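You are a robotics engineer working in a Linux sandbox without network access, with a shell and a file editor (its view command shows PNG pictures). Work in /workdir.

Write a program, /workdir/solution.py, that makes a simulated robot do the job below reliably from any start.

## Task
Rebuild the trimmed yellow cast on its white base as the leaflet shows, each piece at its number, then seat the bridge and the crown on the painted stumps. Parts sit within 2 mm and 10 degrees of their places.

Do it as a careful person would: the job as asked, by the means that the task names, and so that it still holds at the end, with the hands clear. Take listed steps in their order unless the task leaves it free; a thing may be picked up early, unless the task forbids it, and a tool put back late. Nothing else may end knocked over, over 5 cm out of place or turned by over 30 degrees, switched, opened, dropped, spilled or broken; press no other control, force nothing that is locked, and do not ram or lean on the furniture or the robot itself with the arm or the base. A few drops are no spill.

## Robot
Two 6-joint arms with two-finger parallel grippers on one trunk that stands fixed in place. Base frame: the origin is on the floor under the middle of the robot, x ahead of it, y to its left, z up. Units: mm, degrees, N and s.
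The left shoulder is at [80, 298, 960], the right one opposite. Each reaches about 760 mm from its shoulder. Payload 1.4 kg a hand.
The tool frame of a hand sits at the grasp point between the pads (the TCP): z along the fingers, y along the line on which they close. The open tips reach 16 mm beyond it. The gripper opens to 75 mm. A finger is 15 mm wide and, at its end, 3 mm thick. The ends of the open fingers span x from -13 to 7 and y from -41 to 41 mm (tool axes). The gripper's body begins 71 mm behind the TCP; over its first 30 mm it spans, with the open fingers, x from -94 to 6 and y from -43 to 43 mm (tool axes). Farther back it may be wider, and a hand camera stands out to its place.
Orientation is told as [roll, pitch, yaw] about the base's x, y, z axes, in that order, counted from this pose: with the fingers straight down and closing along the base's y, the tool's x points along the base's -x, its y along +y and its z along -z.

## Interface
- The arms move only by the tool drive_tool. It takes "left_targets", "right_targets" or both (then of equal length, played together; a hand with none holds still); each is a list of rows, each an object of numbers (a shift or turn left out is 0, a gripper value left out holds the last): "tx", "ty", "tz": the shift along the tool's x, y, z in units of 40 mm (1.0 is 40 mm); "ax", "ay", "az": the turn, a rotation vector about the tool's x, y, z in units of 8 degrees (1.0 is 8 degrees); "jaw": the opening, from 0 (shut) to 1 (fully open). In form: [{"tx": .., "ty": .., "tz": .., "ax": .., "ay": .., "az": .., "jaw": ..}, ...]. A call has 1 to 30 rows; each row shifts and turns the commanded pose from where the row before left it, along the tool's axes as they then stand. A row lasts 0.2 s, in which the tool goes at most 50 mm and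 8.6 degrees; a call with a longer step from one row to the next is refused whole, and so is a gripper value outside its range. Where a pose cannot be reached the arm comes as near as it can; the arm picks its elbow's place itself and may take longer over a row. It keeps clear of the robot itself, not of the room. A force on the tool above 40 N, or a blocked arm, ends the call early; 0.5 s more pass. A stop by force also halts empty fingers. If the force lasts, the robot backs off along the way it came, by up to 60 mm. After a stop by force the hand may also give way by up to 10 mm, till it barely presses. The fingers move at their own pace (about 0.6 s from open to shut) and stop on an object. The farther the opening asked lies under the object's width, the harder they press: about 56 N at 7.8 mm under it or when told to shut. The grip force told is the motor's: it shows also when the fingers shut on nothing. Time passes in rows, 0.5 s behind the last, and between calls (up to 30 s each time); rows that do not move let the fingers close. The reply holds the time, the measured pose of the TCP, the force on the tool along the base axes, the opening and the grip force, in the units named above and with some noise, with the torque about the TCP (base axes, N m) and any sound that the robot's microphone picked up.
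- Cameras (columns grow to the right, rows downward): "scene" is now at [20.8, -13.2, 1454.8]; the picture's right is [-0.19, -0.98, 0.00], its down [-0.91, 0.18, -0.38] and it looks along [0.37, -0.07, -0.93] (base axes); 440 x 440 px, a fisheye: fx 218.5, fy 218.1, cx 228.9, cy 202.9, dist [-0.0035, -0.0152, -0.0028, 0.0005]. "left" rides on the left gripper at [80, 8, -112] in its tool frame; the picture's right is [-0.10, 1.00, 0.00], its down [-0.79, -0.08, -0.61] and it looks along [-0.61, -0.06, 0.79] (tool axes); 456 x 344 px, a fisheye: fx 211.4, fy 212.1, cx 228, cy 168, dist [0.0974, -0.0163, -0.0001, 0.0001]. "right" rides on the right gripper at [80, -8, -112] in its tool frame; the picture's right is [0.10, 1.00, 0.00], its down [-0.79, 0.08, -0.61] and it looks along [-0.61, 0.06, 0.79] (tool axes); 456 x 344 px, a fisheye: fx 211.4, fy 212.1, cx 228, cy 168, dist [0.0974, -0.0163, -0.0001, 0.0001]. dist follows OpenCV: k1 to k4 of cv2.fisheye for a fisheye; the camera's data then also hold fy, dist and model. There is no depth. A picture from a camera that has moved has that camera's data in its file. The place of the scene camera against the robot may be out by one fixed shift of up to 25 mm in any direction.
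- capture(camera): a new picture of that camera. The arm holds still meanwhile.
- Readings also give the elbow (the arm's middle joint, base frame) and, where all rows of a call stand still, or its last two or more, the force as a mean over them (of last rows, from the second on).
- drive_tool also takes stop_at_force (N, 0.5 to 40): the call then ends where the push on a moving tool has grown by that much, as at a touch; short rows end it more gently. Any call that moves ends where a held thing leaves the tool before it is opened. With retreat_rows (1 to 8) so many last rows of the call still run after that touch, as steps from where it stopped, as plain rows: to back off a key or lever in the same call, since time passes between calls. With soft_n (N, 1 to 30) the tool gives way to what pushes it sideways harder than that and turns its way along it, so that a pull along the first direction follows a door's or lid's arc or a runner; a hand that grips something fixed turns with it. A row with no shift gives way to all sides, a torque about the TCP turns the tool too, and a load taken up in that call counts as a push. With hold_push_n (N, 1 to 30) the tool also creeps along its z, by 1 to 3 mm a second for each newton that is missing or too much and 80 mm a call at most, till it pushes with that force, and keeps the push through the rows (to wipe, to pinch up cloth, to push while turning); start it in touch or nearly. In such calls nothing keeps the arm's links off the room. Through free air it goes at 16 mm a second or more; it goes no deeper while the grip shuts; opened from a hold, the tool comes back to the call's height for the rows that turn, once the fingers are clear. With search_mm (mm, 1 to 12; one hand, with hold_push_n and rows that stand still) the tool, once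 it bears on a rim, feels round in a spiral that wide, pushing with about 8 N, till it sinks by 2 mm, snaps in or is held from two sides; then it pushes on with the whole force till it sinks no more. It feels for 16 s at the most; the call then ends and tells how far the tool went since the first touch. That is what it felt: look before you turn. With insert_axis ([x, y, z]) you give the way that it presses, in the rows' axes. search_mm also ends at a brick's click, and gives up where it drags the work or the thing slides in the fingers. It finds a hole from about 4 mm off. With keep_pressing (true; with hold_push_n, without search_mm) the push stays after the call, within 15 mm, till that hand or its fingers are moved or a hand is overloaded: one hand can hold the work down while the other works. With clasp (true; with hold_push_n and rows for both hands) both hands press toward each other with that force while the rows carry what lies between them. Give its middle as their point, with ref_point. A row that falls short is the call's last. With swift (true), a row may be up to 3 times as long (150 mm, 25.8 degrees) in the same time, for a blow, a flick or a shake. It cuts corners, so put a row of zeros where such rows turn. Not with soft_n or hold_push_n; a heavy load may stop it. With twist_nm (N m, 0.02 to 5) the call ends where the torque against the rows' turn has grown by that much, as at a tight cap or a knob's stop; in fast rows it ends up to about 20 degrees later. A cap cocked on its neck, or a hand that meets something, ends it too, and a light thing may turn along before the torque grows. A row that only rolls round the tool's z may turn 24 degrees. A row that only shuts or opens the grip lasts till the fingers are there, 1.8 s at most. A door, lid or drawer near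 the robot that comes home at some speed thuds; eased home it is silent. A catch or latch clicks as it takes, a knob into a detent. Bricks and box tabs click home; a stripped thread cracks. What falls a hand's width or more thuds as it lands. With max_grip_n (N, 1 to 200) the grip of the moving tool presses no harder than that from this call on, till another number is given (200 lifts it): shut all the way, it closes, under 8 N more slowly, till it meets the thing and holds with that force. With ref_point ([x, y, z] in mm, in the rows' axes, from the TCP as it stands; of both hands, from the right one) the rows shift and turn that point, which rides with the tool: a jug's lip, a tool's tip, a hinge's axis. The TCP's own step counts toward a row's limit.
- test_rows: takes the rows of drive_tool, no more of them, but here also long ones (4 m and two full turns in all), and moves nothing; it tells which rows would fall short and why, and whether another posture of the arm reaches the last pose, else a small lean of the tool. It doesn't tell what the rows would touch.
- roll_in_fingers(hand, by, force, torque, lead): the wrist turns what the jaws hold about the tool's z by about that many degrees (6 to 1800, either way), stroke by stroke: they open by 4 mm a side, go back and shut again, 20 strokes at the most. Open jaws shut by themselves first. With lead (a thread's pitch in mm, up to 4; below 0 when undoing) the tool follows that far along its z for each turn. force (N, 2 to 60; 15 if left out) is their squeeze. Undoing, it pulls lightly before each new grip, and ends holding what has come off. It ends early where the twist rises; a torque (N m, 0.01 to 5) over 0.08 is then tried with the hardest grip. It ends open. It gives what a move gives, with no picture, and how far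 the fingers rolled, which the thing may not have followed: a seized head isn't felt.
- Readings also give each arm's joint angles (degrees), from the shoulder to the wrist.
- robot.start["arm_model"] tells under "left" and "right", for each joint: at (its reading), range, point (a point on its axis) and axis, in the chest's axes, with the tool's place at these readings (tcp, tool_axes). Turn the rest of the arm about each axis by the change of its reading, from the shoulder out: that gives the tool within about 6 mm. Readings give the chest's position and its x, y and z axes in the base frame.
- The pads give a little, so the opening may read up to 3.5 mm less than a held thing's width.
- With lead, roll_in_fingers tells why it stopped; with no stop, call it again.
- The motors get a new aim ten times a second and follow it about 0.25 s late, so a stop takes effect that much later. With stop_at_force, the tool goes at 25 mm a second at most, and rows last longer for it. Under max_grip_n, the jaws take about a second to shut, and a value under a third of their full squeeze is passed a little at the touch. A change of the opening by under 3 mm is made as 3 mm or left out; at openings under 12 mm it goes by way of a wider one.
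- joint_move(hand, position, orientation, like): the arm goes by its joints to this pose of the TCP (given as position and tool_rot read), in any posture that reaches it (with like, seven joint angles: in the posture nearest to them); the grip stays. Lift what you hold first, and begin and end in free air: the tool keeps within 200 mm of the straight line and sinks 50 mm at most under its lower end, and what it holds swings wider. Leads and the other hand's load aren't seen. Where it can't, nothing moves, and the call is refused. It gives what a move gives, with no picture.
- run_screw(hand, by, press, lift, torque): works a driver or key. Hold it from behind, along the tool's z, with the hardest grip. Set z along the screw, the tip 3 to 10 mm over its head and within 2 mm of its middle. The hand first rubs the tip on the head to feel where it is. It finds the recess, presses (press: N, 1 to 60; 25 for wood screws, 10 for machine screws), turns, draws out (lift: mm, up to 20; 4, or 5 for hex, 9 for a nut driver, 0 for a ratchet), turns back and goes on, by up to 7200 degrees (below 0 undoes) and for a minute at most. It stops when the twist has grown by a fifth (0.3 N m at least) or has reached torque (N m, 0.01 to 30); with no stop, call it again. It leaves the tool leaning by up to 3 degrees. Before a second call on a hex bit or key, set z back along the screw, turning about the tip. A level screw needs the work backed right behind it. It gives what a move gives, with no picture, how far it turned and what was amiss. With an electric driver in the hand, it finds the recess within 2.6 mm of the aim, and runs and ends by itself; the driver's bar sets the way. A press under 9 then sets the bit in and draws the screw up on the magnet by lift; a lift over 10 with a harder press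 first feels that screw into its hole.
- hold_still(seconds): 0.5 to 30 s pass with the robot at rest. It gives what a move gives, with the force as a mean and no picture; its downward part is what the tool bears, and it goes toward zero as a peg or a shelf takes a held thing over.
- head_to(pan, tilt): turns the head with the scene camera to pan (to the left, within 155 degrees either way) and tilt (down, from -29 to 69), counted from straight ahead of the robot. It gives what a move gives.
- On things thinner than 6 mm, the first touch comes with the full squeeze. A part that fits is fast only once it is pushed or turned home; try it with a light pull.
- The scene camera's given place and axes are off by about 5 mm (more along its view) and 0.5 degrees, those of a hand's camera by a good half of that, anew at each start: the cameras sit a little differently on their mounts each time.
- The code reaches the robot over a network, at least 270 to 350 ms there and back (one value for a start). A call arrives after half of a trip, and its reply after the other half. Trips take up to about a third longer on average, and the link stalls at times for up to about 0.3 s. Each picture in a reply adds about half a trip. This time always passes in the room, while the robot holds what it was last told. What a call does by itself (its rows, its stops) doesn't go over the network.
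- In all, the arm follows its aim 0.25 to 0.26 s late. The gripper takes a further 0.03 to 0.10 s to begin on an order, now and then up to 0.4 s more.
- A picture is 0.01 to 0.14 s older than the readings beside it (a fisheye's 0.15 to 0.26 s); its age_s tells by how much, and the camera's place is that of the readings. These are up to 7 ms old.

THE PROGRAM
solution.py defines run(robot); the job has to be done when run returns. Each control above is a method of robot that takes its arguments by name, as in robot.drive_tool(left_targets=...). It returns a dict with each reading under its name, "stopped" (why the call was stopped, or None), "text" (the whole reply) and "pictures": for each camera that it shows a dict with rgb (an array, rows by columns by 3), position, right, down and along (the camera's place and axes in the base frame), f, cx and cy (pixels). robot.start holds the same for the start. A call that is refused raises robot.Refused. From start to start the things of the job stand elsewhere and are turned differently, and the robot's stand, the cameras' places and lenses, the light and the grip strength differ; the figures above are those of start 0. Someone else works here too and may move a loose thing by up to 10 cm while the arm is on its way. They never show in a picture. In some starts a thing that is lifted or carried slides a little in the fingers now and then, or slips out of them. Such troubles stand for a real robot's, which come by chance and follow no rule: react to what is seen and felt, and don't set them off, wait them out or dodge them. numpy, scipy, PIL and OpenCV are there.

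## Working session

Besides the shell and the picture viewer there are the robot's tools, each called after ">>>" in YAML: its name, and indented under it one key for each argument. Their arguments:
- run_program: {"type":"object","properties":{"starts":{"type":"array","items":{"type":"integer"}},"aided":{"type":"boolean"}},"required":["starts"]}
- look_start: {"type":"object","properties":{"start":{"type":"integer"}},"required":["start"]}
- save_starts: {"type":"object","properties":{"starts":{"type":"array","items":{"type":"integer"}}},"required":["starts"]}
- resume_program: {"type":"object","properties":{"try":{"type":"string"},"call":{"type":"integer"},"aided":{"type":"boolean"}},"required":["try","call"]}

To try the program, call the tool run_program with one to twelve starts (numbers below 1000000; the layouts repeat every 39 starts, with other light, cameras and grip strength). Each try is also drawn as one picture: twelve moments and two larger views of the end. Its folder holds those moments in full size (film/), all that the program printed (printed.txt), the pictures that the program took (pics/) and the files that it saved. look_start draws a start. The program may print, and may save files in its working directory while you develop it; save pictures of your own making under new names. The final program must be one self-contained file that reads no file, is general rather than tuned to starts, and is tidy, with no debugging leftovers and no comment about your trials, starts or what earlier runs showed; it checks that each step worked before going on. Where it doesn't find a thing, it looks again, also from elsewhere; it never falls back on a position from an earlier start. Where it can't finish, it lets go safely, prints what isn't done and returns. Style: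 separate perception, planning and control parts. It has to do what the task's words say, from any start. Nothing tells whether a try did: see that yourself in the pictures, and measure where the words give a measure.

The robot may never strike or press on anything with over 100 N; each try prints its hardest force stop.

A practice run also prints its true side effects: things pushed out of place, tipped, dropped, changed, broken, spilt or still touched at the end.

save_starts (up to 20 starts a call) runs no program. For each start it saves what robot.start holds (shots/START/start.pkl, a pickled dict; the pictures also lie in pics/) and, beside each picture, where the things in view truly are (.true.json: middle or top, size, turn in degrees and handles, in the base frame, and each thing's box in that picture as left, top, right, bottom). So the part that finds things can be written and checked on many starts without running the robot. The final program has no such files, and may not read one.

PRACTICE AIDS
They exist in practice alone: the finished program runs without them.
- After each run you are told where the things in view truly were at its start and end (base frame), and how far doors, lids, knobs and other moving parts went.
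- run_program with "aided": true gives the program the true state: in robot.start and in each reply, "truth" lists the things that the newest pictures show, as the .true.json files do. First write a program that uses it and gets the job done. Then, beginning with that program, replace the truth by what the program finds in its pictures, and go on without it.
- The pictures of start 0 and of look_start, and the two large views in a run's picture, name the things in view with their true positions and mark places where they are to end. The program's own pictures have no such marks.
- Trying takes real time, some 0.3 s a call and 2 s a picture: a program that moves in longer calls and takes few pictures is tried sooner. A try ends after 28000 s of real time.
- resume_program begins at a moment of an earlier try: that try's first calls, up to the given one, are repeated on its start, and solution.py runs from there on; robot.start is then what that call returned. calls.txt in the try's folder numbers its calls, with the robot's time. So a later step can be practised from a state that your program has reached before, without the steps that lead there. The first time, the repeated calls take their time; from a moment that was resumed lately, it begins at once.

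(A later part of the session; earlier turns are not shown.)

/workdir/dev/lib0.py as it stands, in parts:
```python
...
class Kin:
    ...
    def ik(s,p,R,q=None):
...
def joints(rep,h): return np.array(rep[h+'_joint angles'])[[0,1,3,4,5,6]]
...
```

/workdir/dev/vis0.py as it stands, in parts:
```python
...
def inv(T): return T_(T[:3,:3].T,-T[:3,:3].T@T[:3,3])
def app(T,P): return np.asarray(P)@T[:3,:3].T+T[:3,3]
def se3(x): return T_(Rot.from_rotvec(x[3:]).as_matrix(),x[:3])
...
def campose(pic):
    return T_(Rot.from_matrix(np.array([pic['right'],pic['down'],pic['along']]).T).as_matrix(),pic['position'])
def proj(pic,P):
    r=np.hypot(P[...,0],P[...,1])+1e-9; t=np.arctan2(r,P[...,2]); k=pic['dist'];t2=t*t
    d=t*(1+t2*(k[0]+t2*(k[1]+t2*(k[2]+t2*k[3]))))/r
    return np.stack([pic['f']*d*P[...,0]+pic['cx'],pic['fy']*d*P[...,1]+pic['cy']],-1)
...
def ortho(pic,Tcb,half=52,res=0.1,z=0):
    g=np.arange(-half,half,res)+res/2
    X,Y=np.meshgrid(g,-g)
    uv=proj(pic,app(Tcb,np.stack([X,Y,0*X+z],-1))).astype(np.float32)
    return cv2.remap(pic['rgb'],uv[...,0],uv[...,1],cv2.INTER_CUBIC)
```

View /workdir/dev/a.png

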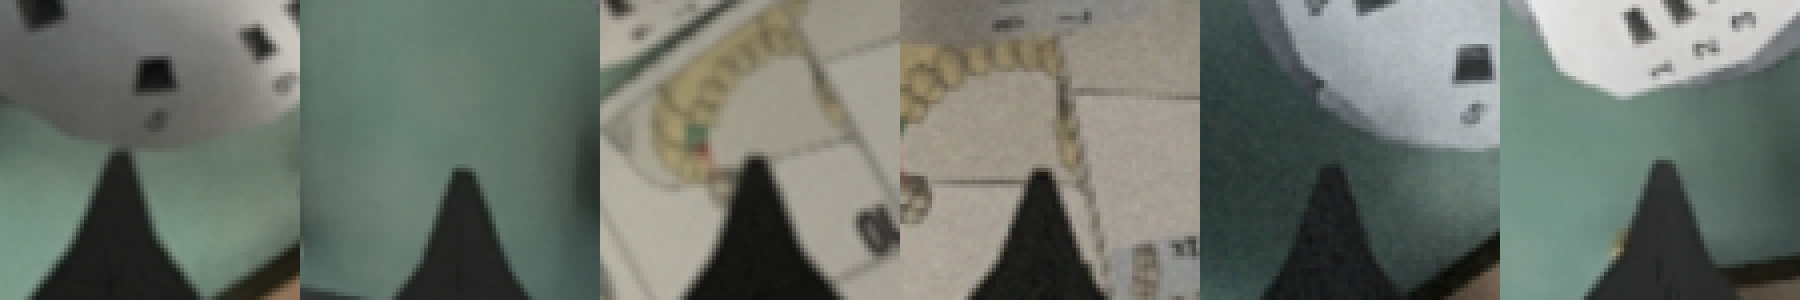

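```bash
mkdir -p /workdir/src; cd /workdir; cat > src/00_geometry.py <<'E'
import itertools
from dataclasses import dataclass, field

import cv2
import numpy as np
from scipy.spatial import ConvexHull
from scipy.spatial.transform import Rotation


# ======================================================================================
# Geometry. A pose is a 4 x 4 matrix; lengths are in mm.
# ======================================================================================

def make_pose(axes=None, origin=(0, 0, 0)):
    pose = np.eye(4)
    if axes is not None:
        pose[:3, :3] = axes
    pose[:3, 3] = origin
    return pose


def shift(x, y, z):
    return make_pose(None, (x, y, z))


def turn(axis, degrees):
    return make_pose(Rotation.from_euler(axis, degrees, degrees=True).as_matrix())


def inverse(pose):
    return make_pose(pose[:3, :3].T, -pose[:3, :3].T @ pose[:3, 3])


def apply(pose, points):
    return np.asarray(points, float) @ pose[:3, :3].T + pose[:3, 3]


def from_twist(twist):
    """The pose with that shift (mm) and rotation vector (radians)."""
    return make_pose(cv2.Rodrigues(np.array(twist[3:], float))[0], twist[:3])


def to_twist(pose):
    return np.r_[pose[:3, 3], Rotation.from_matrix(pose[:3, :3]).as_rotvec()]


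def between(a, b, fraction):
    return a @ from_twist(to_twist(inverse(a) @ b) * fraction)


def separation(a, b):
    """The distance (mm) and the angle (degrees) between two poses."""
    twist = to_twist(inverse(a) @ b)
    return np.linalg.norm(twist[:3]), np.degrees(np.linalg.norm(twist[3:]))


def unit(vectors):
    vectors = np.asarray(vectors, float)
    return vectors / (np.linalg.norm(vectors, axis=-1, keepdims=True) + 1e-12)


def heading(pose):
    return np.degrees(np.arctan2(pose[1, 0], pose[0, 0]))


def lean(pose):
    """The angle between a pose's z axis and the vertical, in degrees."""
    return np.degrees(np.arccos(np.clip(pose[2, 2], -1, 1)))


class Shape:
    """A rigid thing: a union of convex parts, with points sampled along its edges.

    parts are (points, material); marks are (outline, normal, material), for the patches
    that lie in a face, with their outline running anticlockwise about the normal.
    """

    def __init__(self, parts, marks=(), spacing=0.9):
        self.parts = [np.asarray(points, float) for points, _ in parts]
        self.materials = [material for _, material in parts]
        self.marks = [(np.asarray(o, float), np.asarray(n, float), m) for o, n, m in marks]
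        self.corners = np.vstack(self.parts + [outline for outline, _, _ in self.marks])
        self.planes, self.spheres, edges, first = [], [], [], 0
        for points, material in zip(self.parts, self.materials):
            hull = ConvexHull(points)
            self.planes.append(np.unique(hull.equations.round(5), axis=0))
            middle = (points.min(0) + points.max(0)) / 2
            self.spheres.append((middle, np.linalg.norm(points - middle, axis=1).max()))
            for face, (triangle, others) in enumerate(zip(hull.simplices, hull.neighbors)):
                for k, other in enumerate(others):
                    n1, n2 = hull.equations[face, :3], hull.equations[other, :3]
                    if other > face and n1 @ n2 < 0.9995:
                        i, j = np.delete(triangle, k) + first
                        edges.append((i, j, n1, n2, material, len(self.planes) - 1))
            first += len(points)
        for outline, normal, material in self.marks:
            for k in range(len(outline)):
                edges.append((first + k, first + (k + 1) % len(outline), normal, normal, material, -1))
            first += len(outline)
        self._sample(edges, spacing)

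    def _sample(self, edges, spacing):
        rows = []
        for i, j, *rest in edges:
            length = np.linalg.norm(self.corners[j] - self.corners[i])
            count = max(1, round(length / spacing))
            rows += [(i, j, (k + 0.5) / count, length / count, *rest) for k in range(count)]
        i, j, fraction, length, n1, n2, material, part = map(np.array, zip(*rows))
        points = self.corners[i] + fraction[:, None] * (self.corners[j] - self.corners[i])
        keep = np.ones(len(points), bool)
        for index, planes in enumerate(self.planes):
            buried = ((points + 0.03 * unit(n1 + n2)) @ planes[:, :3].T + planes[:, 3]).max(1) < 0
            keep &= ~buried | (part == index) | (part < 0)
        self.ends, self.fraction = np.c_[i, j][keep], fraction[keep]
        self.points, self.length = points[keep], length[keep]
        self.tangent = unit(self.corners[j] - self.corners[i])[keep]
        self.to_corner = (np.minimum(fraction, 1 - fraction)
                          * np.linalg.norm(self.corners[j] - self.corners[i], axis=1))[keep]
        self.n1, self.n2, self.material, self.part = n1[keep], n2[keep], material[keep], part[keep]

    def cast(self, origin, directions):
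        """For unit rays in the shape's frame: the distance to the first part met, and that part."""
        nearest = np.full(len(directions), np.inf)
        which = np.full(len(directions), -1)
        for index, (planes, (middle, radius)) in enumerate(zip(self.planes, self.spheres)):
            offset = middle - origin
            near = np.flatnonzero(offset @ offset - (directions @ offset) ** 2 < radius ** 2)
            if not len(near):
                continue
            slope = directions[near] @ planes[:, :3].T
            crossing = -(planes[:, :3] @ origin + planes[:, 3]) / np.where(slope == 0, 1e-12, slope)
            enter = np.where(slope < 0, crossing, -np.inf).max(1)
            leave = np.where(slope >= 0, crossing, np.inf).min(1)
            hit = (enter < leave) & (enter > 0) & (enter < nearest[near])
            nearest[near[hit]], which[near[hit]] = enter[hit], index
        return nearest, which
E
cat > dev/base_fit.py <<'E'
import sys; sys.path.insert(0,'dev')
import pickle
from vis0 import *
from scipy.optimize import least_squares
np.set_printoptions(suppress=True,precision=2,linewidth=170)
logs={s:pickle.load(open(f'runs/007_start{s}/log.pkl','rb'))['log'] for s in (2,10,18)}
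V=[dict(s=s,i=i,T=T,v=v,pic=logs[s][i]['pic']) for s,i,T,v in pickle.load(open('dev/init_views.pkl','rb'))]
half=np.array([(31,36.3),(42,25),(42,-7),(34.5,-23.5),(24,-35),(11,-40)],float)
S=np.array([(-26.2,13.5,180,8,4.7,3.6),(-24.7,3.3,190,8,4.7,3.6),(-22,-5.1,200,8,4.7,3.6),(-12.7,-18.3,235,8,8,5.5),(14.5,-16.5,310,8,8,5.5),(23.9,2.4,349,8,4.7,3.6),(25.7,12.9,0,8,4.7,3.6)])
def verts(x):
    h=x[:12].reshape(6,2); S=x[12:].reshape(7,6)
    P=[np.vstack([h[::-1],h*[-1,1]])]
    for cx,cy,a,L,wo,wi in S:
        a=np.radians(a); r=np.array([np.cos(a),np.sin(a)]);t=np.array([-r[1],r[0]])
        P.append(np.array([r*L/2-t*wo/2,r*L/2+t*wo/2,-r*L/2+t*wi/2,-r*L/2-t*wi/2])+[cx,cy])
    return P
x=np.r_[half.ravel(),S.ravel()]
def samples(x):
    P=verts(x); o=0; I=[];J=[];F=[];K=[]
    for k,p in enumerate(P):
        n=len(p)
        for a in range(n):
            L=np.linalg.norm(p[a]-p[(a+1)%n]); m=max(1,int((L-2.4)/(1.5 if k==0 else 0.8))+1)
            for f in (np.arange(m)-(m-1)/2)*(1.5 if k==0 else 0.8)/L+0.5: I.append(o+a);J.append(o+(a+1)%n);F.append(f);K.append(k)
        o+=n
    return map(np.array,(I,J,F,K))
I,J,F,K=samples(x)
def pts(x):
    W=np.c_[np.vstack(verts(x)),np.zeros(12+28)]
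    return W[I]+F[:,None]*(W[J]-W[I]),(W[J]-W[I])/np.linalg.norm(W[J]-W[I],axis=1)[:,None]
def measure(v,P,Tn,rad):
    pic=v['pic'];u=proj(pic,app(v['T'],P));t=proj(pic,app(v['T'],P+0.1*Tn))-u;t/=np.linalg.norm(t,axis=1)[:,None]
    n=np.c_[-t[:,1],t[:,0]]
    s=np.arange(-rad-1,rad+1.01,0.25)
    uv=(u[:,None]+s[None,:,None]*n[:,None]).astype(np.float32)
    if 'f' not in v: v['f']=pic['rgb'].astype(np.float32)
    pr=cv2.remap(v['f'],uv[...,0],uv[...,1],cv2.INTER_CUBIC)
    d=pr[:,4:]-pr[:,:-4]; s=s[2:-2]
    g=np.where((K>0)[:,None],np.maximum(d.mean(2),0),np.sqrt((d**2).mean(2)))
    pk=(g[:,1:-1]>g[:,:-2])&(g[:,1:-1]>=g[:,2:])
    sc=pk*np.sqrt(g[:,1:-1])*np.exp(-0.5*(s[1:-1]/(rad*.6))**2)
    k=sc.argmax(1)+1;r=np.arange(len(k));a,b,c=g[r,k-1],g[r,k],g[r,k+1]
    off=s[k]+0.25*0.5*(a-c)/(a-2*b+c-1e-6)
    w=np.clip((b-3)/10,0,1)*(sc.max(1)>0)*(u[:,1]>4)*(u[:,0]>4)*(u[:,0]<451)*(pr.mean(2).max(1)>45)*(np.where(K==0,pr.mean(2).min(1)>40,1))
    return u+off[:,None]*n,n,w
def jac(v,P,n):
    pic=v['pic'];u0=proj(pic,app(v['T'],P))
    return u0,np.stack([((proj(pic,app(v['T']@se3(e),P))-u0)*n).sum(1)/1e-4 for e in np.eye(6)*1e-4],1)
for it,rad in enumerate([5,3,2,1.5,1.5,1.5,1.5]):
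    P,Tn=pts(x); dP=[(pts(x+e)[0]-P)/1e-3 for e in np.eye(len(x))*1e-3]
    H=np.eye(len(x))*1e-1;g=np.zeros(len(x));rs=[]
    for v in V:
        for sub in range(2):
            m,n,w0=measure(v,P,Tn,rad)
            for _ in range(3):
                u,Jp=jac(v,P,n); r=((m-u)*n).sum(1); w=w0/(1+(r/(0.2*rad))**2)
                A=Jp.T@(w[:,None]*Jp)+np.diag([1e-3]*3+[10]*3); v['T']=v['T']@se3(np.linalg.solve(A,Jp.T@(w*r)))
        v['rms']=np.sqrt((w*r*r).sum()/w.sum()); v['in']=((abs(r)<0.5)*(w0>0.3)).mean()
        u,Jp=jac(v,P,n); r=((m-u)*n).sum(1)
        G=np.stack([((proj(v['pic'],app(v['T'],P+e))-u)*n).sum(1)/1e-3 for e in np.eye(3)*1e-3],1)
        Jx=np.stack([(G*d).sum(1) for d in dP],1)
        if it>0 and v['in']<0.45: continue
        Bm=Jx.T@(w[:,None]*Jp); H+=Jx.T@(w[:,None]*Jx)-Bm@np.linalg.solve(A,Bm.T); g+=Jx.T@(w*r)-Bm@np.linalg.solve(A,Jp.T@(w*r))
    for k in (1,2): H[k,k]+=1e5
    x=x+np.linalg.solve(H,g)
    print(it,np.percentile([v['rms'] for v in V],[10,50,90]),np.percentile([v['in'] for v in V],[2,10,50,90]))
print(x[:12].reshape(6,2));print(x[12:].reshape(7,6))
pickle.dump((x,[(v['s'],v['i'],v['T'],v['in']) for v in V]),open('dev/base_views.pkl','wb'))
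acc=0;ws=0
for v in V:
    C=inv(v['T'])[:3,3];d=np.linalg.norm(C)
    if v['in']>0.7 and C[2]/d>0.75 and d<150:
        o=ortho(v['pic'],v['T'],52,0.1).astype(np.float32).mean(2); ok=(o>0)*1.; o/=np.median(o[400:600,400:600]); acc=acc+o;ws=ws+ok
im=np.clip(acc/(ws+1e-3)*210,0,255).astype(np.uint8); im=cv2.cvtColor(im,cv2.COLOR_GRAY2BGR)
for p in verts(x): cv2.polylines(im,[np.int32(np.c_[(p[:,0]+52)*10-.5,(52-p[:,1])*10-.5]*16)],True,(0,0,255),1,cv2.LINE_AA,4)
cv2.imwrite('dev/a.png',im); np.save('dev/base_mean.npy',acc/(ws+1e-3))
E
time python3 dev/base_fit.py
```

```text
0 [0.33 0.4  0.47] [0.5  0.57 0.69 0.83]
1 [0.2  0.23 0.27] [0.7  0.77 0.86 0.94]
2 [0.16 0.19 0.22] [0.76 0.8  0.89 0.97]
3 [0.14 0.17 0.19] [0.77 0.82 0.91 0.98]
4 [0.14 0.17 0.19] [0.77 0.82 0.91 0.98]
5 [0.14 0.17 0.19] [0.77 0.82 0.91 0.98]
6 [0.14 0.17 0.19] [0.77 0.82 0.91 0.98]
[[ 30.71  36.3 ]
 [ 42.    23.95]
 [ 41.99  -8.82]
 [ 30.78 -31.27]
 [ 26.46 -33.69]
 [ 12.23 -41.55]]
[[-25.96  12.77 185.39   8.18   5.5    3.78]
 [-24.33   2.22 193.5    8.19   5.47   3.77]
 [-21.42  -6.61 203.07   8.19   5.44   3.79]
 [-11.79 -19.87 234.55   8.18   9.5    5.88]
 [ 14.9  -17.26 316.17   8.11   9.52   5.84]
 [ 24.42   2.26 346.49   8.15   5.38   3.67]
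 [ 26.07  12.78  -5.38   8.14   5.39   3.69]]
real	0m16.036s
user	0m15.340s
sys	0m1.023s
```

View /workdir/dev/a.png

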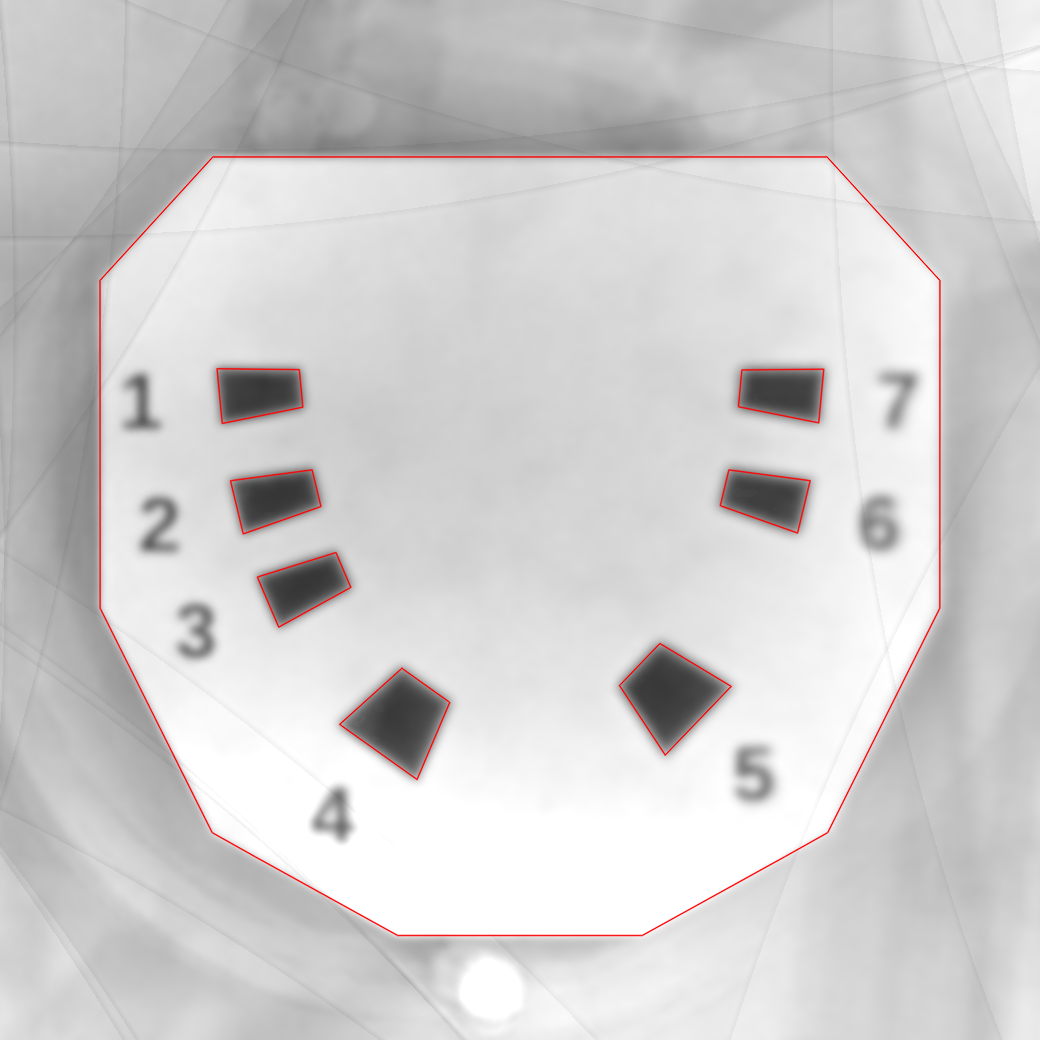

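```bash
cd /workdir; cat > dev/arm_fit.py <<'E'
import sys; sys.path.insert(0,'dev')
from lib0 import *; from vis0 import *
from scipy.optimize import least_squares
import warnings; warnings.simplefilter('ignore')
np.set_printoptions(suppress=True,precision=2,linewidth=170)
x,BV=pickle.load(open('dev/base_views.pkl','rb'))
BT={(s,i):(T,f) for s,i,T,f in BV}
truth={2:Tz(-45,[425,16,794]),10:Tz(45,[457,36,794]),18:Tz(-42,[451,51,794])}
data={}
for s in (2,10,18):
    D=pickle.load(open(f'runs/007_start{s}/log.pkl','rb'))
    for h in ('left','right'):
        K=Kin(D['start'],h); L=[(i,l) for i,l in enumerate(D['log']) if l['h']==h]
        Ms=[inv(T_(*pose(l['rep'],h)[::-1]))@campose(l['pic']) for i,l in L]
        M=T_(Rot.from_matrix([m[:3,:3] for m in Ms]).mean().as_matrix(),np.mean([m[:3,3] for m in Ms],0))
        print(s,h,M[:3,3],M[:3,:3].T.ravel().round(4).tolist(),np.std([lg(inv(M)@m)*[1,1,1,57,57,57] for m in Ms],0))
        rows=[]
        for i,l in L:
            T=campose(l['pic'])@inv(M); q,e=K.ik(T[:3,3],T[:3,:3],joints(l['rep'],h))
            rows.append(dict(q=q,qc=l['qc'],Tcb=BT[s,i][0],f=BT[s,i][1],sweep=l.get('sweep',-1),ft=np.r_[l['rep'][h+'_contact_force'],l['rep'][h+'_ft_torque']]))
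        data[s,h]=(K,M,rows)
pickle.dump((data,truth),open('dev/arm_data.pkl','wb'))
E
python3 dev/arm_fit.py
cat > dev/arm_fit2.py <<'E'
import sys; sys.path.insert(0,'dev')
from lib0 import *; from vis0 import *
from scipy.optimize import least_squares
np.set_printoptions(suppress=True,precision=2,linewidth=190)
data,truth=pickle.load(open('dev/arm_data.pkl','rb'))
def fkv(K,Q):
    n=len(Q);R=np.tile(np.eye(3),(n,1,1));t=np.zeros((n,3));P=[];A=[]
    for i in range(6):
        P.append(R@K.pt[i]+t);A.append(R@K.ax[i])
        Qi=Rot.from_rotvec(np.radians(Q[:,i]-K.q0[i])[:,None]*K.ax[i]).as_matrix()
        t=t+np.einsum('nij,nj->ni',R,K.pt[i]-Qi@K.pt[i]);R=R@Qi
    T=np.tile(np.eye(4),(n,1,1));T[:,:3,:3]=R@K.R;T[:,:3,3]=R@K.tcp+t
    return T,np.stack(P,1),np.stack(A,1)
def grav(K,Q):
    T,P,A=fkv(K,Q)
    com=[(1,1.4,(P[:,1]+P[:,2])/2),(2,1.0,(P[:,2]+P[:,3])/2),(3,0.45,P[:,3]*.3+.7*P[:,5]),(4,0.4,P[:,5]),(5,0.7,T[:,:3,3]+T[:,:3,:3]@np.array([-35,0,-100.]))]
    tau=np.zeros(Q.shape)
    for k,m,c in com:
        for j in range(k+1): tau[:,j]+=(np.cross(c-P[:,j],[0,0,-9.81*m])*A[:,j]).sum(1)/1000
    return tau
if __name__=='__main__':
 for key,(K,M,rows) in data.items():
    Q=np.array([r['q'] for r in rows]);Qc=np.array([r['qc'] for r in rows]);Tcb=np.array([r['Tcb'] for r in rows]);tau=grav(K,Q)
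    sw=np.array([r['sweep'] for r in rows])
    print(key)
    for level in range(5):
        def res(x,raw=False):
            q=Q+x[:6]+x[6:12]*tau+x[12:18]*np.tanh((Qc-Q)/0.2)+x[28:34]*np.tanh(tau/0.03)
            C=fkv(K,q)[0]@M@se3(x[18:24]*[1,1,1,.01745,.01745,.01745])
            B=truth[key[0]]@se3(np.r_[x[24:27],x[34:36]*.01745,x[27]*.01745])
            Tm=Tcb.copy();Tm[:,:3,3]*=1+x[36]/100
            E=np.linalg.inv(B)@C@Tm
            e=np.c_[E[:,:3,3],np.degrees(Rot.from_matrix(E[:,:3,:3]).as_rotvec())]
            if raw: return e
            sg=np.r_[[3]*6,[1 if level>=1 else 1e-4]*6,[1 if level in(2,4) else 1e-4]*6,[3]*3,[.5]*3,[.3,3,.1,.3],[1 if level>=3 else 1e-4]*6,[.01]*2,2]
            return np.r_[(e/[.3,.3,.3,.2,.2,.2]).ravel(),x/sg]
        f=least_squares(res,np.zeros(37),loss='soft_l1');e=res(f.x,True);x=f.x
        print(' L',level,'rms',e[sw<0].std(0),'sweep',e[sw>=0].std(0) if (sw>=0).any() else '')
        if level in(1,4): print('     off',x[:6],'comp',x[6:12],'bl',x[12:18],'gbl',x[28:34],'\n     mount',x[18:24],'base',x[24:28],'scale%',x[36].round(2))
E
python3 dev/arm_fit2.py
```

```text
2 left [  79.93    7.8  -112.22] [-0.0978, 0.9952, -0.0001, -0.7863, -0.0773, -0.613, -0.61, -0.0599, 0.7901] [0.45 0.5  0.25 0.09 0.08 0.07]
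2 right [  80.55   -7.54 -111.03] [0.0982, 0.9952, 0.0005, -0.7864, 0.0779, -0.6128, -0.6099, 0.0598, 0.7902] [1.08 1.18 0.6  0.21 0.15 0.24]
10 left [  79.65    7.89 -112.17] [-0.0993, 0.9951, -0.0007, -0.7864, -0.0789, -0.6126, -0.6096, -0.0603, 0.7904] [0.55 1.07 0.71 0.21 0.1  0.12]
10 right [  80.45   -8.15 -110.74] [0.0968, 0.9953, 0.0005, -0.7864, 0.0767, -0.6129, -0.61, 0.0589, 0.7902] [0.56 0.79 0.61 0.12 0.12 0.11]
18 left [  79.56    7.8  -112.19] [-0.0976, 0.9952, -0.0006, -0.7869, -0.0775, -0.6122, -0.6093, -0.0593, 0.7907] [0.46 0.55 0.3  0.08 0.08 0.12]
18 right [  80.72   -8.25 -110.73] [0.0977, 0.9952, 0.0001, -0.7868, 0.0773, -0.6124, -0.6094, 0.0598, 0.7906] [0.49 0.5  0.61 0.07 0.08 0.08]
(2, 'left')
 L 0 rms [1.18 1.12 0.85 0.18 0.32 0.22] sweep [0.22 0.86 0.36 0.1  0.09 0.11]
 L 1 rms [1.08 1.07 0.73 0.17 0.3  0.21] sweep [0.21 0.84 0.31 0.1  0.09 0.11]
     off [ 0.24 -0.32  1.37  2.62  0.04  0.03] comp [-0.    0.03 -0.24  0.79  0.27  0.61] bl [-0. -0.  0. -0. -0.  0.] gbl [ 0. -0.  0.  0. -0.  0.] 
     mount [ 5.26 -0.19 -3.18 -0.38  0.04 -0.19] base [ -6.47 -10.99  -0.    -0.02] scale% -1.8
 L 2 rms [1.1  0.35 0.71 0.17 0.29 0.13] sweep [0.16 0.51 0.18 0.1  0.08 0.1 ]
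 L 3 rms [1.01 1.09 0.72 0.16 0.29 0.22] sweep [0.21 0.83 0.3  0.1  0.09 0.11]
 L 4 rms [1.05 0.35 0.72 0.17 0.27 0.13] sweep [0.16 0.51 0.18 0.1  0.08 0.1 ]
     off [ 0.2   0.43  0.06  2.47 -0.04  0.02] comp [-0.    0.   -0.01  0.37  0.51 -0.  ] bl [-0.21 -0.05 -0.01 -0.03 -0.11 -0.  ] gbl [-0.    0.05  0.01  0.1  -0.03  0.07] 
     mount [ 5.31  1.77 -4.73 -0.41  0.01 -0.21] base [ -5.91 -10.78  -0.    -0.02] scale% -1.81
(2, 'right')
 L 0 rms [1.05 1.83 2.09 0.36 0.17 0.16] sweep 
 L 1 rms [1.01 1.86 1.99 0.39 0.14 0.15] sweep 
     off [ 1.89 -2.17  1.73 -4.18  0.22 -5.38] comp [ 0.    0.14 -0.21  0.42  0.69  0.56] bl [-0. -0.  0. -0.  0. -0.] gbl [ 0. -0.  0.  0.  0.  0.] 
     mount [-1.01 -1.72  3.36  0.06 -0.08 -0.08] base [ 0.04 10.05 -0.01  1.97] scale% -1.55
 L 2 rms [0.53 1.82 1.85 0.37 0.13 0.11] sweep 
 L 3 rms [1.   1.87 1.99 0.39 0.14 0.14] sweep 
 L 4 rms [0.53 1.81 1.85 0.36 0.13 0.11] sweep 
     off [ 1.89 -1.05  0.13 -4.08  0.23 -5.39] comp [-0.    0.11 -0.05  0.38  0.55 -0.  ] bl [-0.18 -0.05 -0.07 -0.08 -0.06 -0.05] gbl [-0.   -0.11  0.01 -0.02  0.05  0.12] 
     mount [-1.03 -0.71  3.49 -0.   -0.06 -0.07] base [ 0.04 11.85 -0.01  2.  ] scale% -2.44
(10, 'left')
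 L 0 rms [0.95 1.77 1.45 0.39 0.24 0.19] sweep [0.79 0.2  0.21 0.1  0.14 0.14]
 L 1 rms [0.86 1.74 1.47 0.4  0.24 0.19] sweep [0.8  0.19 0.19 0.1  0.14 0.14]
     off [ 1.04 -1.73  1.74 -2.78  1.23  2.08] comp [-0.    0.07 -0.19  0.36  0.21 -0.14] bl [-0. -0. -0.  0. -0. -0.] gbl [ 0. -0.  0.  0. -0. -0.] 
     mount [-1.12 -1.72  4.51 -0.39  0.05  0.06] base [ 0.04 -8.88 -0.01 -0.63] scale% -1.61
 L 2 rms [0.44 1.7  1.46 0.4  0.24 0.13] sweep [0.48 0.18 0.18 0.1  0.14 0.12]
 L 3 rms [0.86 1.74 1.47 0.4  0.24 0.2 ] sweep [0.8  0.19 0.19 0.1  0.14 0.14]
 L 4 rms [0.42 1.7  1.47 0.4  0.24 0.13] sweep [0.48 0.18 0.18 0.1  0.14 0.12]
     off [ 1.08 -1.01  0.77 -2.8   1.25  2.17] comp [ 0.    0.05 -0.07  0.3   0.13  0.  ] bl [-0.18 -0.02 -0.    0.03 -0.08 -0.06] gbl [-0.   -0.11  0.08  0.02  0.07 -0.06] 
     mount [-1.09 -0.35  3.4  -0.44  0.06  0.07] base [ 0.04 -9.53 -0.01 -0.53] scale% -1.57
(10, 'right')
 L 0 rms [3.5  1.2  3.45 0.14 0.73 0.16] sweep 
 L 1 rms [3.46 1.21 3.35 0.12 0.73 0.16] sweep 
     off [-0.22 -1.65  2.22  2.93  1.49 -1.51] comp [ 0.    0.08 -0.32  0.59  0.25  0.17] bl [-0. -0. -0.  0.  0. -0.] gbl [-0. -0.  0.  0.  0.  0.] 
     mount [ 1.53 -2.91 -0.86  0.3   0.75  0.19] base [-11.68   3.89  -0.    -0.  ] scale% -0.85
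 L 2 rms [3.34 0.53 3.35 0.1  0.73 0.12] sweep 
 L 3 rms [3.46 1.21 3.35 0.12 0.72 0.16] sweep 
 L 4 rms [3.34 0.52 3.35 0.11 0.72 0.12] sweep 
     off [-0.18 -0.28  0.51  2.77  1.49 -1.52] comp [-0.    0.04 -0.15  0.43 -0.02  0.01] bl [-0.21 -0.05 -0.01  0.03 -0.08 -0.05] gbl [ 0.   -0.03  0.06  0.11  0.06 -0.  ] 
     mount [ 1.32 -0.41 -1.31  0.26  0.73  0.2 ] base [-9.68  3.71 -0.01  0.  ] scale% -1.78
(18, 'left')
 L 0 rms [1.52 1.11 1.24 0.2  0.35 0.23] sweep [0.25 0.86 0.33 0.1  0.11 0.12]
 L 1 rms [1.43 1.07 1.17 0.18 0.35 0.23] sweep [0.25 0.85 0.3  0.1  0.11 0.12]
     off [ 0.09 -0.24  1.1   2.89  0.63 -1.4 ] comp [ 0.    0.03 -0.19  0.64  0.38  0.44] bl [-0. -0.  0. -0. -0.  0.] gbl [ 0. -0.  0.  0.  0.  0.] 
     mount [ 1.84 -3.17  2.01 -0.22  0.38  0.17] base [-8.89 -7.54  0.   -0.16] scale% -1.67
 L 2 rms [1.44 0.4  1.17 0.17 0.35 0.12] sweep [0.18 0.45 0.17 0.1  0.11 0.09]
 L 3 rms [1.39 1.07 1.17 0.18 0.33 0.23] sweep [0.26 0.85 0.3  0.1  0.11 0.12]
 L 4 rms [1.39 0.38 1.17 0.18 0.33 0.12] sweep [0.19 0.44 0.17 0.1  0.11 0.09]
     off [ 0.13  0.46 -0.14  2.77  0.53 -1.4 ] comp [-0.   -0.    0.02  0.27  0.18 -0.01] bl [-0.2  -0.05 -0.01 -0.03 -0.05 -0.02] gbl [-0.    0.05 -0.02  0.12  0.08  0.04] 
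     mount [ 1.78 -1.34  0.78 -0.26  0.38  0.17] base [-8.22 -7.64  0.   -0.16] scale% -1.79
(18, 'right')
 L 0 rms [1.1  0.47 0.61 0.18 0.13 0.19] sweep 
 L 1 rms [1.13 0.43 0.51 0.17 0.11 0.18] sweep 
     off [-0.32 -1.72  1.63  0.87 -0.24 -4.87] comp [ 0.    0.07 -0.16  0.44  0.8   0.81] bl [-0. -0.  0. -0.  0. -0.] gbl [-0. -0.  0.  0.  0.  0.] 
     mount [-1.09 -1.74 -1.43 -0.02  0.02  0.01] base [-0.02 -5.39 -0.   -0.22] scale% -1.33
 L 2 rms [0.4  0.36 0.35 0.15 0.11 0.12] sweep 
 L 3 rms [1.12 0.35 0.51 0.16 0.1  0.17] sweep 
 L 4 rms [0.35 0.27 0.35 0.13 0.1  0.12] sweep 
     off [-0.29 -0.54  0.29  0.74 -0.27 -4.86] comp [ 0.    0.05 -0.04  0.24  0.22  0.01] bl [-0.19 -0.05 -0.01 -0.03 -0.07 -0.1 ] gbl [-0.   -0.06  0.03  0.15  0.08  0.08] 
     mount [-1.18  0.36 -1.87  0.    0.03  0.02] base [-0.02 -3.55 -0.01 -0.16] scale% -2.12
```

```bash
cd /workdir; cat > dev/arm_fit3.py <<'E'
import sys; sys.path.insert(0,'dev')
from arm_fit2 import *
import matplotlib
E
python3 dev/arm_fit3.py 2>&1 | tail -1; cat > dev/arm_fit3.py <<'E'
import sys; sys.path.insert(0,'dev')
from arm_fit2 import *
for key,(K,M,rows) in data.items():
    Q=np.array([r['q'] for r in rows]);Qc=np.array([r['qc'] for r in rows]);Tcb=np.array([r['Tcb'] for r in rows]);tau=grav(K,Q)
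    sw=np.array([r['sweep'] for r in rows]); Qm=Q.mean(0)
    print(key,'range',Q.min(0),Q.max(0))
    for level in range(3):
        def res(x,raw=False):
            d=(Q-Qm)/57.3
            q=Q+x[:6]+x[6:12]*tau+x[12:18]*np.tanh((Qc-Q)/0.2)+x[28:34]*np.tanh(tau/0.03)+x[37:43]*d+x[43:49]*d*d+x[49:55]*d**3
            C=fkv(K,q)[0]@M@se3(x[18:24]*[1,1,1,.01745,.01745,.01745])
            B=truth[key[0]]@se3(np.r_[x[24:27],x[34:36]*.01745,x[27]*.01745])
            Tm=Tcb.copy();Tm[:,:3,3]*=1+x[36]/100
            E=np.linalg.inv(B)@C@Tm
            e=np.c_[E[:,:3,3],np.degrees(Rot.from_matrix(E[:,:3,:3]).as_rotvec())]
            if raw: return e
            sg=np.r_[[3]*6,[1]*6,[1]*6,[3]*3,[.5]*3,[.3,3,.1,.3],[1]*6,[.01]*2,2,[3]*6,[3 if level>0 else 1e-4]*6,[3 if level>1 else 1e-4]*6]
            return np.r_[(e/[.3,.3,.3,.2,.2,.2]).ravel(),x/sg]
        f=least_squares(res,np.zeros(55),loss='soft_l1');e=res(f.x,True);x=f.x
        print(' L',level,'rms',e[sw<0].std(0),'sweep',e[sw>=0].std(0) if (sw>=0).any() else '')
        if level in(0,2): print('     off',x[:6],'comp',x[6:12],'bl',x[12:18],'gbl',x[28:34],'\n     mount',x[18:24],'base',x[24:28],'scale%',x[36].round(2),'\n     gain',x[37:43],x[43:49] if level else '',x[49:55] if level else '')
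E
python3 dev/arm_fit3.py
```

```text
ModuleNotFoundError: No module named 'matplotlib'
(2, 'left') range [  22.05   17.1    26.95   -5.51   48.46 -103.44] [ 52.47  68.57 124.11  82.11 121.83 109.75]
 L 0 rms [1.07 0.36 0.73 0.16 0.26 0.13] sweep [0.16 0.51 0.19 0.1  0.09 0.1 ]
     off [ 0.21  2.08 -2.27  3.09  0.04  0.01] comp [ 0.   -0.15  0.38 -0.4   0.11 -0.  ] bl [-0.21 -0.05 -0.01 -0.03 -0.11  0.03] gbl [-0.    0.19 -0.21  0.13 -0.03  0.  ] 
     mount [ 5.26  1.65 -5.3  -0.36  0.02 -0.2 ] base [ -4.8  -10.42  -0.01  -0.02] scale% -1.24 
     gain [ 0.11  1.37  0.46 -0.41 -0.15 -0.08]  
 L 1 rms [1.05 0.39 0.77 0.16 0.26 0.14] sweep [0.16 0.52 0.19 0.1  0.09 0.1 ]
 L 2 rms [0.95 0.39 0.76 0.16 0.25 0.14] sweep [0.16 0.51 0.19 0.1  0.09 0.1 ]
     off [ 0.23  2.65 -2.57  3.09  0.17 -0.01] comp [ 0.   -0.19  0.42 -0.33  0.5  -0.01] bl [-0.21 -0.05 -0.01 -0.02 -0.1   0.03] gbl [ 0.    0.23 -0.22  0.09 -0.05 -0.1 ] 
     mount [ 5.19  1.78 -4.95 -0.37  0.01 -0.21] base [ -4.45 -10.28  -0.01  -0.02] scale% -1.54 
     gain [-0.01  1.64  0.57 -0.31 -0.08 -0.02] [ 0.1  -0.43  0.15 -0.16 -0.46  0.04] [-1.28 -1.87 -0.74 -0.47  0.16 -0.04]
(2, 'right') range [  29.98   24.37   35.36    1.12   47.47 -101.44] [ 53.45  63.84 113.4   81.81 132.69 107.61]
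 L 0 rms [0.53 1.79 1.83 0.35 0.13 0.1 ] sweep 
     off [ 1.9  -2.17  0.93 -4.11  0.26 -5.41] comp [ 0.    0.24 -0.26  0.6  -0.74 -0.01] bl [-0.17 -0.05 -0.07 -0.06 -0.06 -0.01] gbl [-0.   -0.2   0.1  -0.01  0.04  0.05] 
     mount [-1.07 -0.71  3.9  -0.1  -0.07 -0.07] base [ 0.04 12.49 -0.01  2.01] scale% -2.74 
     gain [-0.27 -1.01 -0.2  -0.09 -0.78 -0.07]  
 L 1 rms [0.53 1.81 1.82 0.34 0.13 0.1 ] sweep 
 L 2 rms [0.51 1.8  1.83 0.35 0.13 0.1 ] sweep 
     off [ 1.9  -1.01 -0.09 -3.86  0.28 -5.39] comp [-0.    0.13 -0.09  0.46 -0.21 -0.01] bl [-0.17 -0.05 -0.06 -0.06 -0.06 -0.02] gbl [ 0.   -0.11 -0.01 -0.02 -0.07  0.04] 
     mount [-1.08 -0.87  3.67 -0.1  -0.07 -0.08] base [ 0.04 12.95 -0.01  1.99] scale% -2.41 
     gain [-0.27  0.11  0.15 -0.05 -1.05 -0.05] [ 0.78 -0.49  0.   -0.05 -0.07  0.01] [ 0.7  -1.02 -0.13 -0.04  0.86 -0.  ]
(10, 'left') range [  22.77   19.92   28.15   -3.33   61.55 -103.  ] [ 47.68  68.79 120.28  81.05 122.42 106.05]
 L 0 rms [0.4  1.69 1.42 0.36 0.25 0.14] sweep [0.48 0.17 0.17 0.1  0.14 0.12]
     off [ 1.11 -0.96  0.24 -2.57  1.27  2.16] comp [ 0.    0.1  -0.11  0.16  0.2  -0.01] bl [-0.17 -0.02 -0.01  0.02 -0.08 -0.06] gbl [ 0.   -0.1   0.03  0.03  0.07 -0.19] 
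     mount [-1.01  0.48  3.48 -0.47  0.05  0.05] base [  0.04 -11.72  -0.01  -0.57] scale% -2.08 
     gain [-0.68 -0.64 -0.12 -0.3  -0.05 -0.06]  
 L 1 rms [0.38 1.69 1.39 0.36 0.24 0.13] sweep [0.48 0.17 0.17 0.1  0.14 0.12]
 L 2 rms [0.37 1.69 1.36 0.36 0.23 0.13] sweep [0.48 0.17 0.17 0.1  0.14 0.12]
     off [ 1.11  1.05 -1.36 -2.31  1.22  2.07] comp [ 0.   -0.11  0.27 -0.48 -0.17 -0.01] bl [-0.18 -0.02 -0.01  0.01 -0.09 -0.07] gbl [ 0.    0.11 -0.14  0.04  0.01 -0.13] 
     mount [-0.92  0.32  4.02 -0.52  0.05  0.05] base [  0.04 -11.    -0.    -0.62] scale% -2.35 
     gain [-0.57  0.6  -0.28 -0.91 -0.77 -0.02] [-1.38 -1.44  0.36  0.04  0.24  0.08] [-3.62 -1.17 -0.16  0.06  1.21 -0.02]
(10, 'right') range [  31.58   31.02   29.93    4.67   50.51 -101.08] [ 51.9   68.5  102.96  72.44 121.82 106.78]
 L 0 rms [3.25 0.48 3.3  0.11 0.73 0.14] sweep 
     off [-0.15  1.93 -2.07  2.91  1.51 -1.5 ] comp [-0.   -0.1   0.18  0.52  0.39  0.  ] bl [-0.2  -0.05 -0.04  0.01 -0.09 -0.06] gbl [-0.    0.18 -0.19  0.12  0.04 -0.12] 
     mount [ 1.16  0.8  -1.59  0.29  0.73  0.21] base [-7.36  3.61 -0.01  0.  ] scale% -2.1 
     gain [-0.83  1.43  0.82  0.63  0.14 -0.01]  
 L 1 rms [3.11 0.44 3.11 0.11 0.69 0.15] sweep 
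 L 2 rms [2.79 0.44 2.85 0.11 0.62 0.16] sweep 
     off [-0.07  0.69 -1.08  2.58  1.58 -1.48] comp [-0.    0.02  0.12  0.17  0.27 -0.01] bl [-0.2  -0.05 -0.07 -0.04 -0.09 -0.05] gbl [-0.    0.07 -0.11 -0.09 -0.01 -0.19] 
     mount [ 1.1   2.96 -0.69  0.21  0.7   0.2 ] base [-8.46  4.32 -0.01 -0.01] scale% -3.91 
     gain [-1.8  -0.95 -0.22  0.1  -0.3  -0.14] [ 0.6  -0.31  1.16 -0.44 -0.31  0.07] [-1.94 -0.27 -2.24 -1.35  0.34  0.05]
(18, 'left') range [  16.78   17.47   35.45   -4.93   48.5  -103.06] [ 46.91  64.14 123.99  82.6  121.94 109.84]
 L 0 rms [1.35 0.37 1.15 0.18 0.33 0.14] sweep [0.19 0.43 0.17 0.1  0.11 0.09]
     off [ 0.1   2.54 -2.6   3.    0.58 -1.44] comp [ 0.   -0.16  0.4  -0.01  0.01 -0.02] bl [-0.2  -0.05 -0.01 -0.04 -0.06 -0.  ] gbl [-0.    0.22 -0.22  0.14  0.07 -0.06] 
     mount [ 1.75 -0.65  0.29 -0.2   0.37  0.17] base [-6.31 -6.95 -0.01 -0.17] scale% -1.76 
     gain [-0.37  1.36  0.52  0.17 -0.   -0.07]  
 L 1 rms [1.37 0.33 1.13 0.17 0.33 0.13] sweep [0.18 0.44 0.17 0.1  0.11 0.09]
 L 2 rms [1.32 0.33 1.08 0.17 0.32 0.14] sweep [0.18 0.43 0.17 0.1  0.11 0.09]
     off [ 0.14  2.35 -2.44  2.98  0.67 -1.44] comp [-0.   -0.15  0.4  -0.08 -0.11 -0.02] bl [-0.2  -0.05 -0.01 -0.03 -0.05 -0.  ] gbl [ 0.    0.21 -0.22  0.07  0.09 -0.09] 
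     mount [ 1.83 -0.37  0.7  -0.24  0.37  0.16] base [-6.6  -7.03 -0.01 -0.17] scale% -2.21 
     gain [-0.54  0.9   0.28  0.02 -0.05  0.01] [-1.03 -0.17  0.29 -0.33 -0.31  0.06] [-1.13 -0.73 -0.5  -0.43 -0.12 -0.04]
(18, 'right') range [  32.     32.09   34.34    5.56   50.5  -101.38] [ 53.38  65.61 101.09  77.   122.98 106.41]
 L 0 rms [0.34 0.26 0.34 0.12 0.1  0.12] sweep 
     off [-0.28 -1.55  0.55  1.11 -0.25 -4.88] comp [-0.    0.16 -0.19  0.1  -0.5   0.01] bl [-0.18 -0.05 -0.01 -0.03 -0.07 -0.08] gbl [ 0.   -0.15  0.06  0.17  0.07  0.03] 
     mount [-1.18  0.03 -2.03 -0.02  0.02  0.01] base [-0.02 -2.57 -0.   -0.15] scale% -1.79 
     gain [ 0.   -0.41  0.16 -0.23 -0.4  -0.03]  
 L 1 rms [0.3  0.26 0.34 0.11 0.11 0.11] sweep 
 L 2 rms [0.29 0.26 0.34 0.11 0.11 0.11] sweep 
     off [-0.28 -0.2  -0.59  1.25 -0.18 -4.86] comp [-0.    0.03  0.06 -0.23 -0.28  0.  ] bl [-0.18 -0.05 -0.01 -0.02 -0.07 -0.07] gbl [-0.   -0.02 -0.07  0.15 -0.03 -0.02] 
     mount [-1.24  0.38 -1.93 -0.05  0.    0.  ] base [-0.02 -2.74 -0.   -0.2 ] scale% -1.97 
     gain [-0.17  0.25  0.09 -0.46 -0.82 -0.1 ] [ 0.58 -0.97  0.29 -0.04 -0.39  0.02] [ 0.27 -2.32 -0.31 -0.18  1.    0.02]
```

```bash
cd /workdir; cat > dev/arm_fit4.py <<'E'
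import sys; sys.path.insert(0,'dev')
from arm_fit2 import *
rowsim=[]
for key,(K,M,rows) in data.items():
    Q=np.array([r['q'] for r in rows]);Qc=np.array([r['qc'] for r in rows]);Tcb=np.array([r['Tcb'] for r in rows]);tau=grav(K,Q)
    sw=np.array([r['sweep'] for r in rows]); Qm=Q.mean(0)
    def model(x):
        q=Q+x[:6]+x[6:12]*np.tanh((Qc-Q)/0.2)
        Mt=M@se3(x[12:18]*[1,1,1,.01745,.01745,.01745])
        B=truth[key[0]]@se3(np.r_[x[18:21],0,0,x[21]*.01745])
        Tm=Tcb.copy();Tm[:,:3,3]*=0.982
        return q,Mt,B,Tm
    def res(x):
        q,Mt,B,Tm=model(x)
        E=np.linalg.inv(B)@fkv(K,q)[0]@Mt@Tm
        e=np.c_[E[:,:3,3],np.degrees(Rot.from_matrix(E[:,:3,:3]).as_rotvec())]
        return np.r_[(e/[.3,.3,.3,.2,.2,.2]).ravel(),x/np.r_[[3]*6,[1]*6,[3]*3,[.5]*3,.3,5,.1,.3]]
    x=least_squares(res,np.zeros(22),loss='soft_l1').x
    q,Mt,B,Tm=model(x)
    Tt=B@np.linalg.inv(Tm)@inv(Mt)
    # residual as a turn of joint 5 alone
    T,P,A=fkv(K,q); d5=[]
    for i in range(len(Q)):
        E=B@np.linalg.inv(Tm[i])@np.linalg.inv(T[i]@Mt); b=B[:3,3]; dp=app(E,b)-b
        J=np.cross(A[i,3],b-P[i,3]); d5.append(np.degrees(J@dp/(J@J)))
    d5=np.array(d5)+x[3]
    ims=[]
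    for name,xs in [('q5',Q[:,3]),('tau5',tau[:,3]),('qc-q 5',(Qc-Q)[:,3]),('idx',np.arange(len(Q))),('q2',Q[:,1]),('q4',Q[:,2])]:
        im=np.full((200,300,3),255,np.uint8)
        for a,b,w in zip(xs,d5,sw): cv2.circle(im,(int(10+280*(a-xs.min())/np.ptp(xs)),int(190-170*(b-d5.min())/np.ptp(d5))),2,(0,0,0) if w<0 else (0,0,255),-1)
        cv2.putText(im,f'{key} {name} {xs.min():.1f}..{xs.max():.1f} y {d5.min():.1f}..{d5.max():.1f}',(2,12),0,0.37,(200,0,0),1); im[:,-1]=0;im[-1]=0
        ims.append(im)
    rowsim.append(np.hstack(ims))
cv2.imwrite('dev/a.png',np.vstack(rowsim))
E
python3 dev/arm_fit4.py
```

```text
(no output)
```

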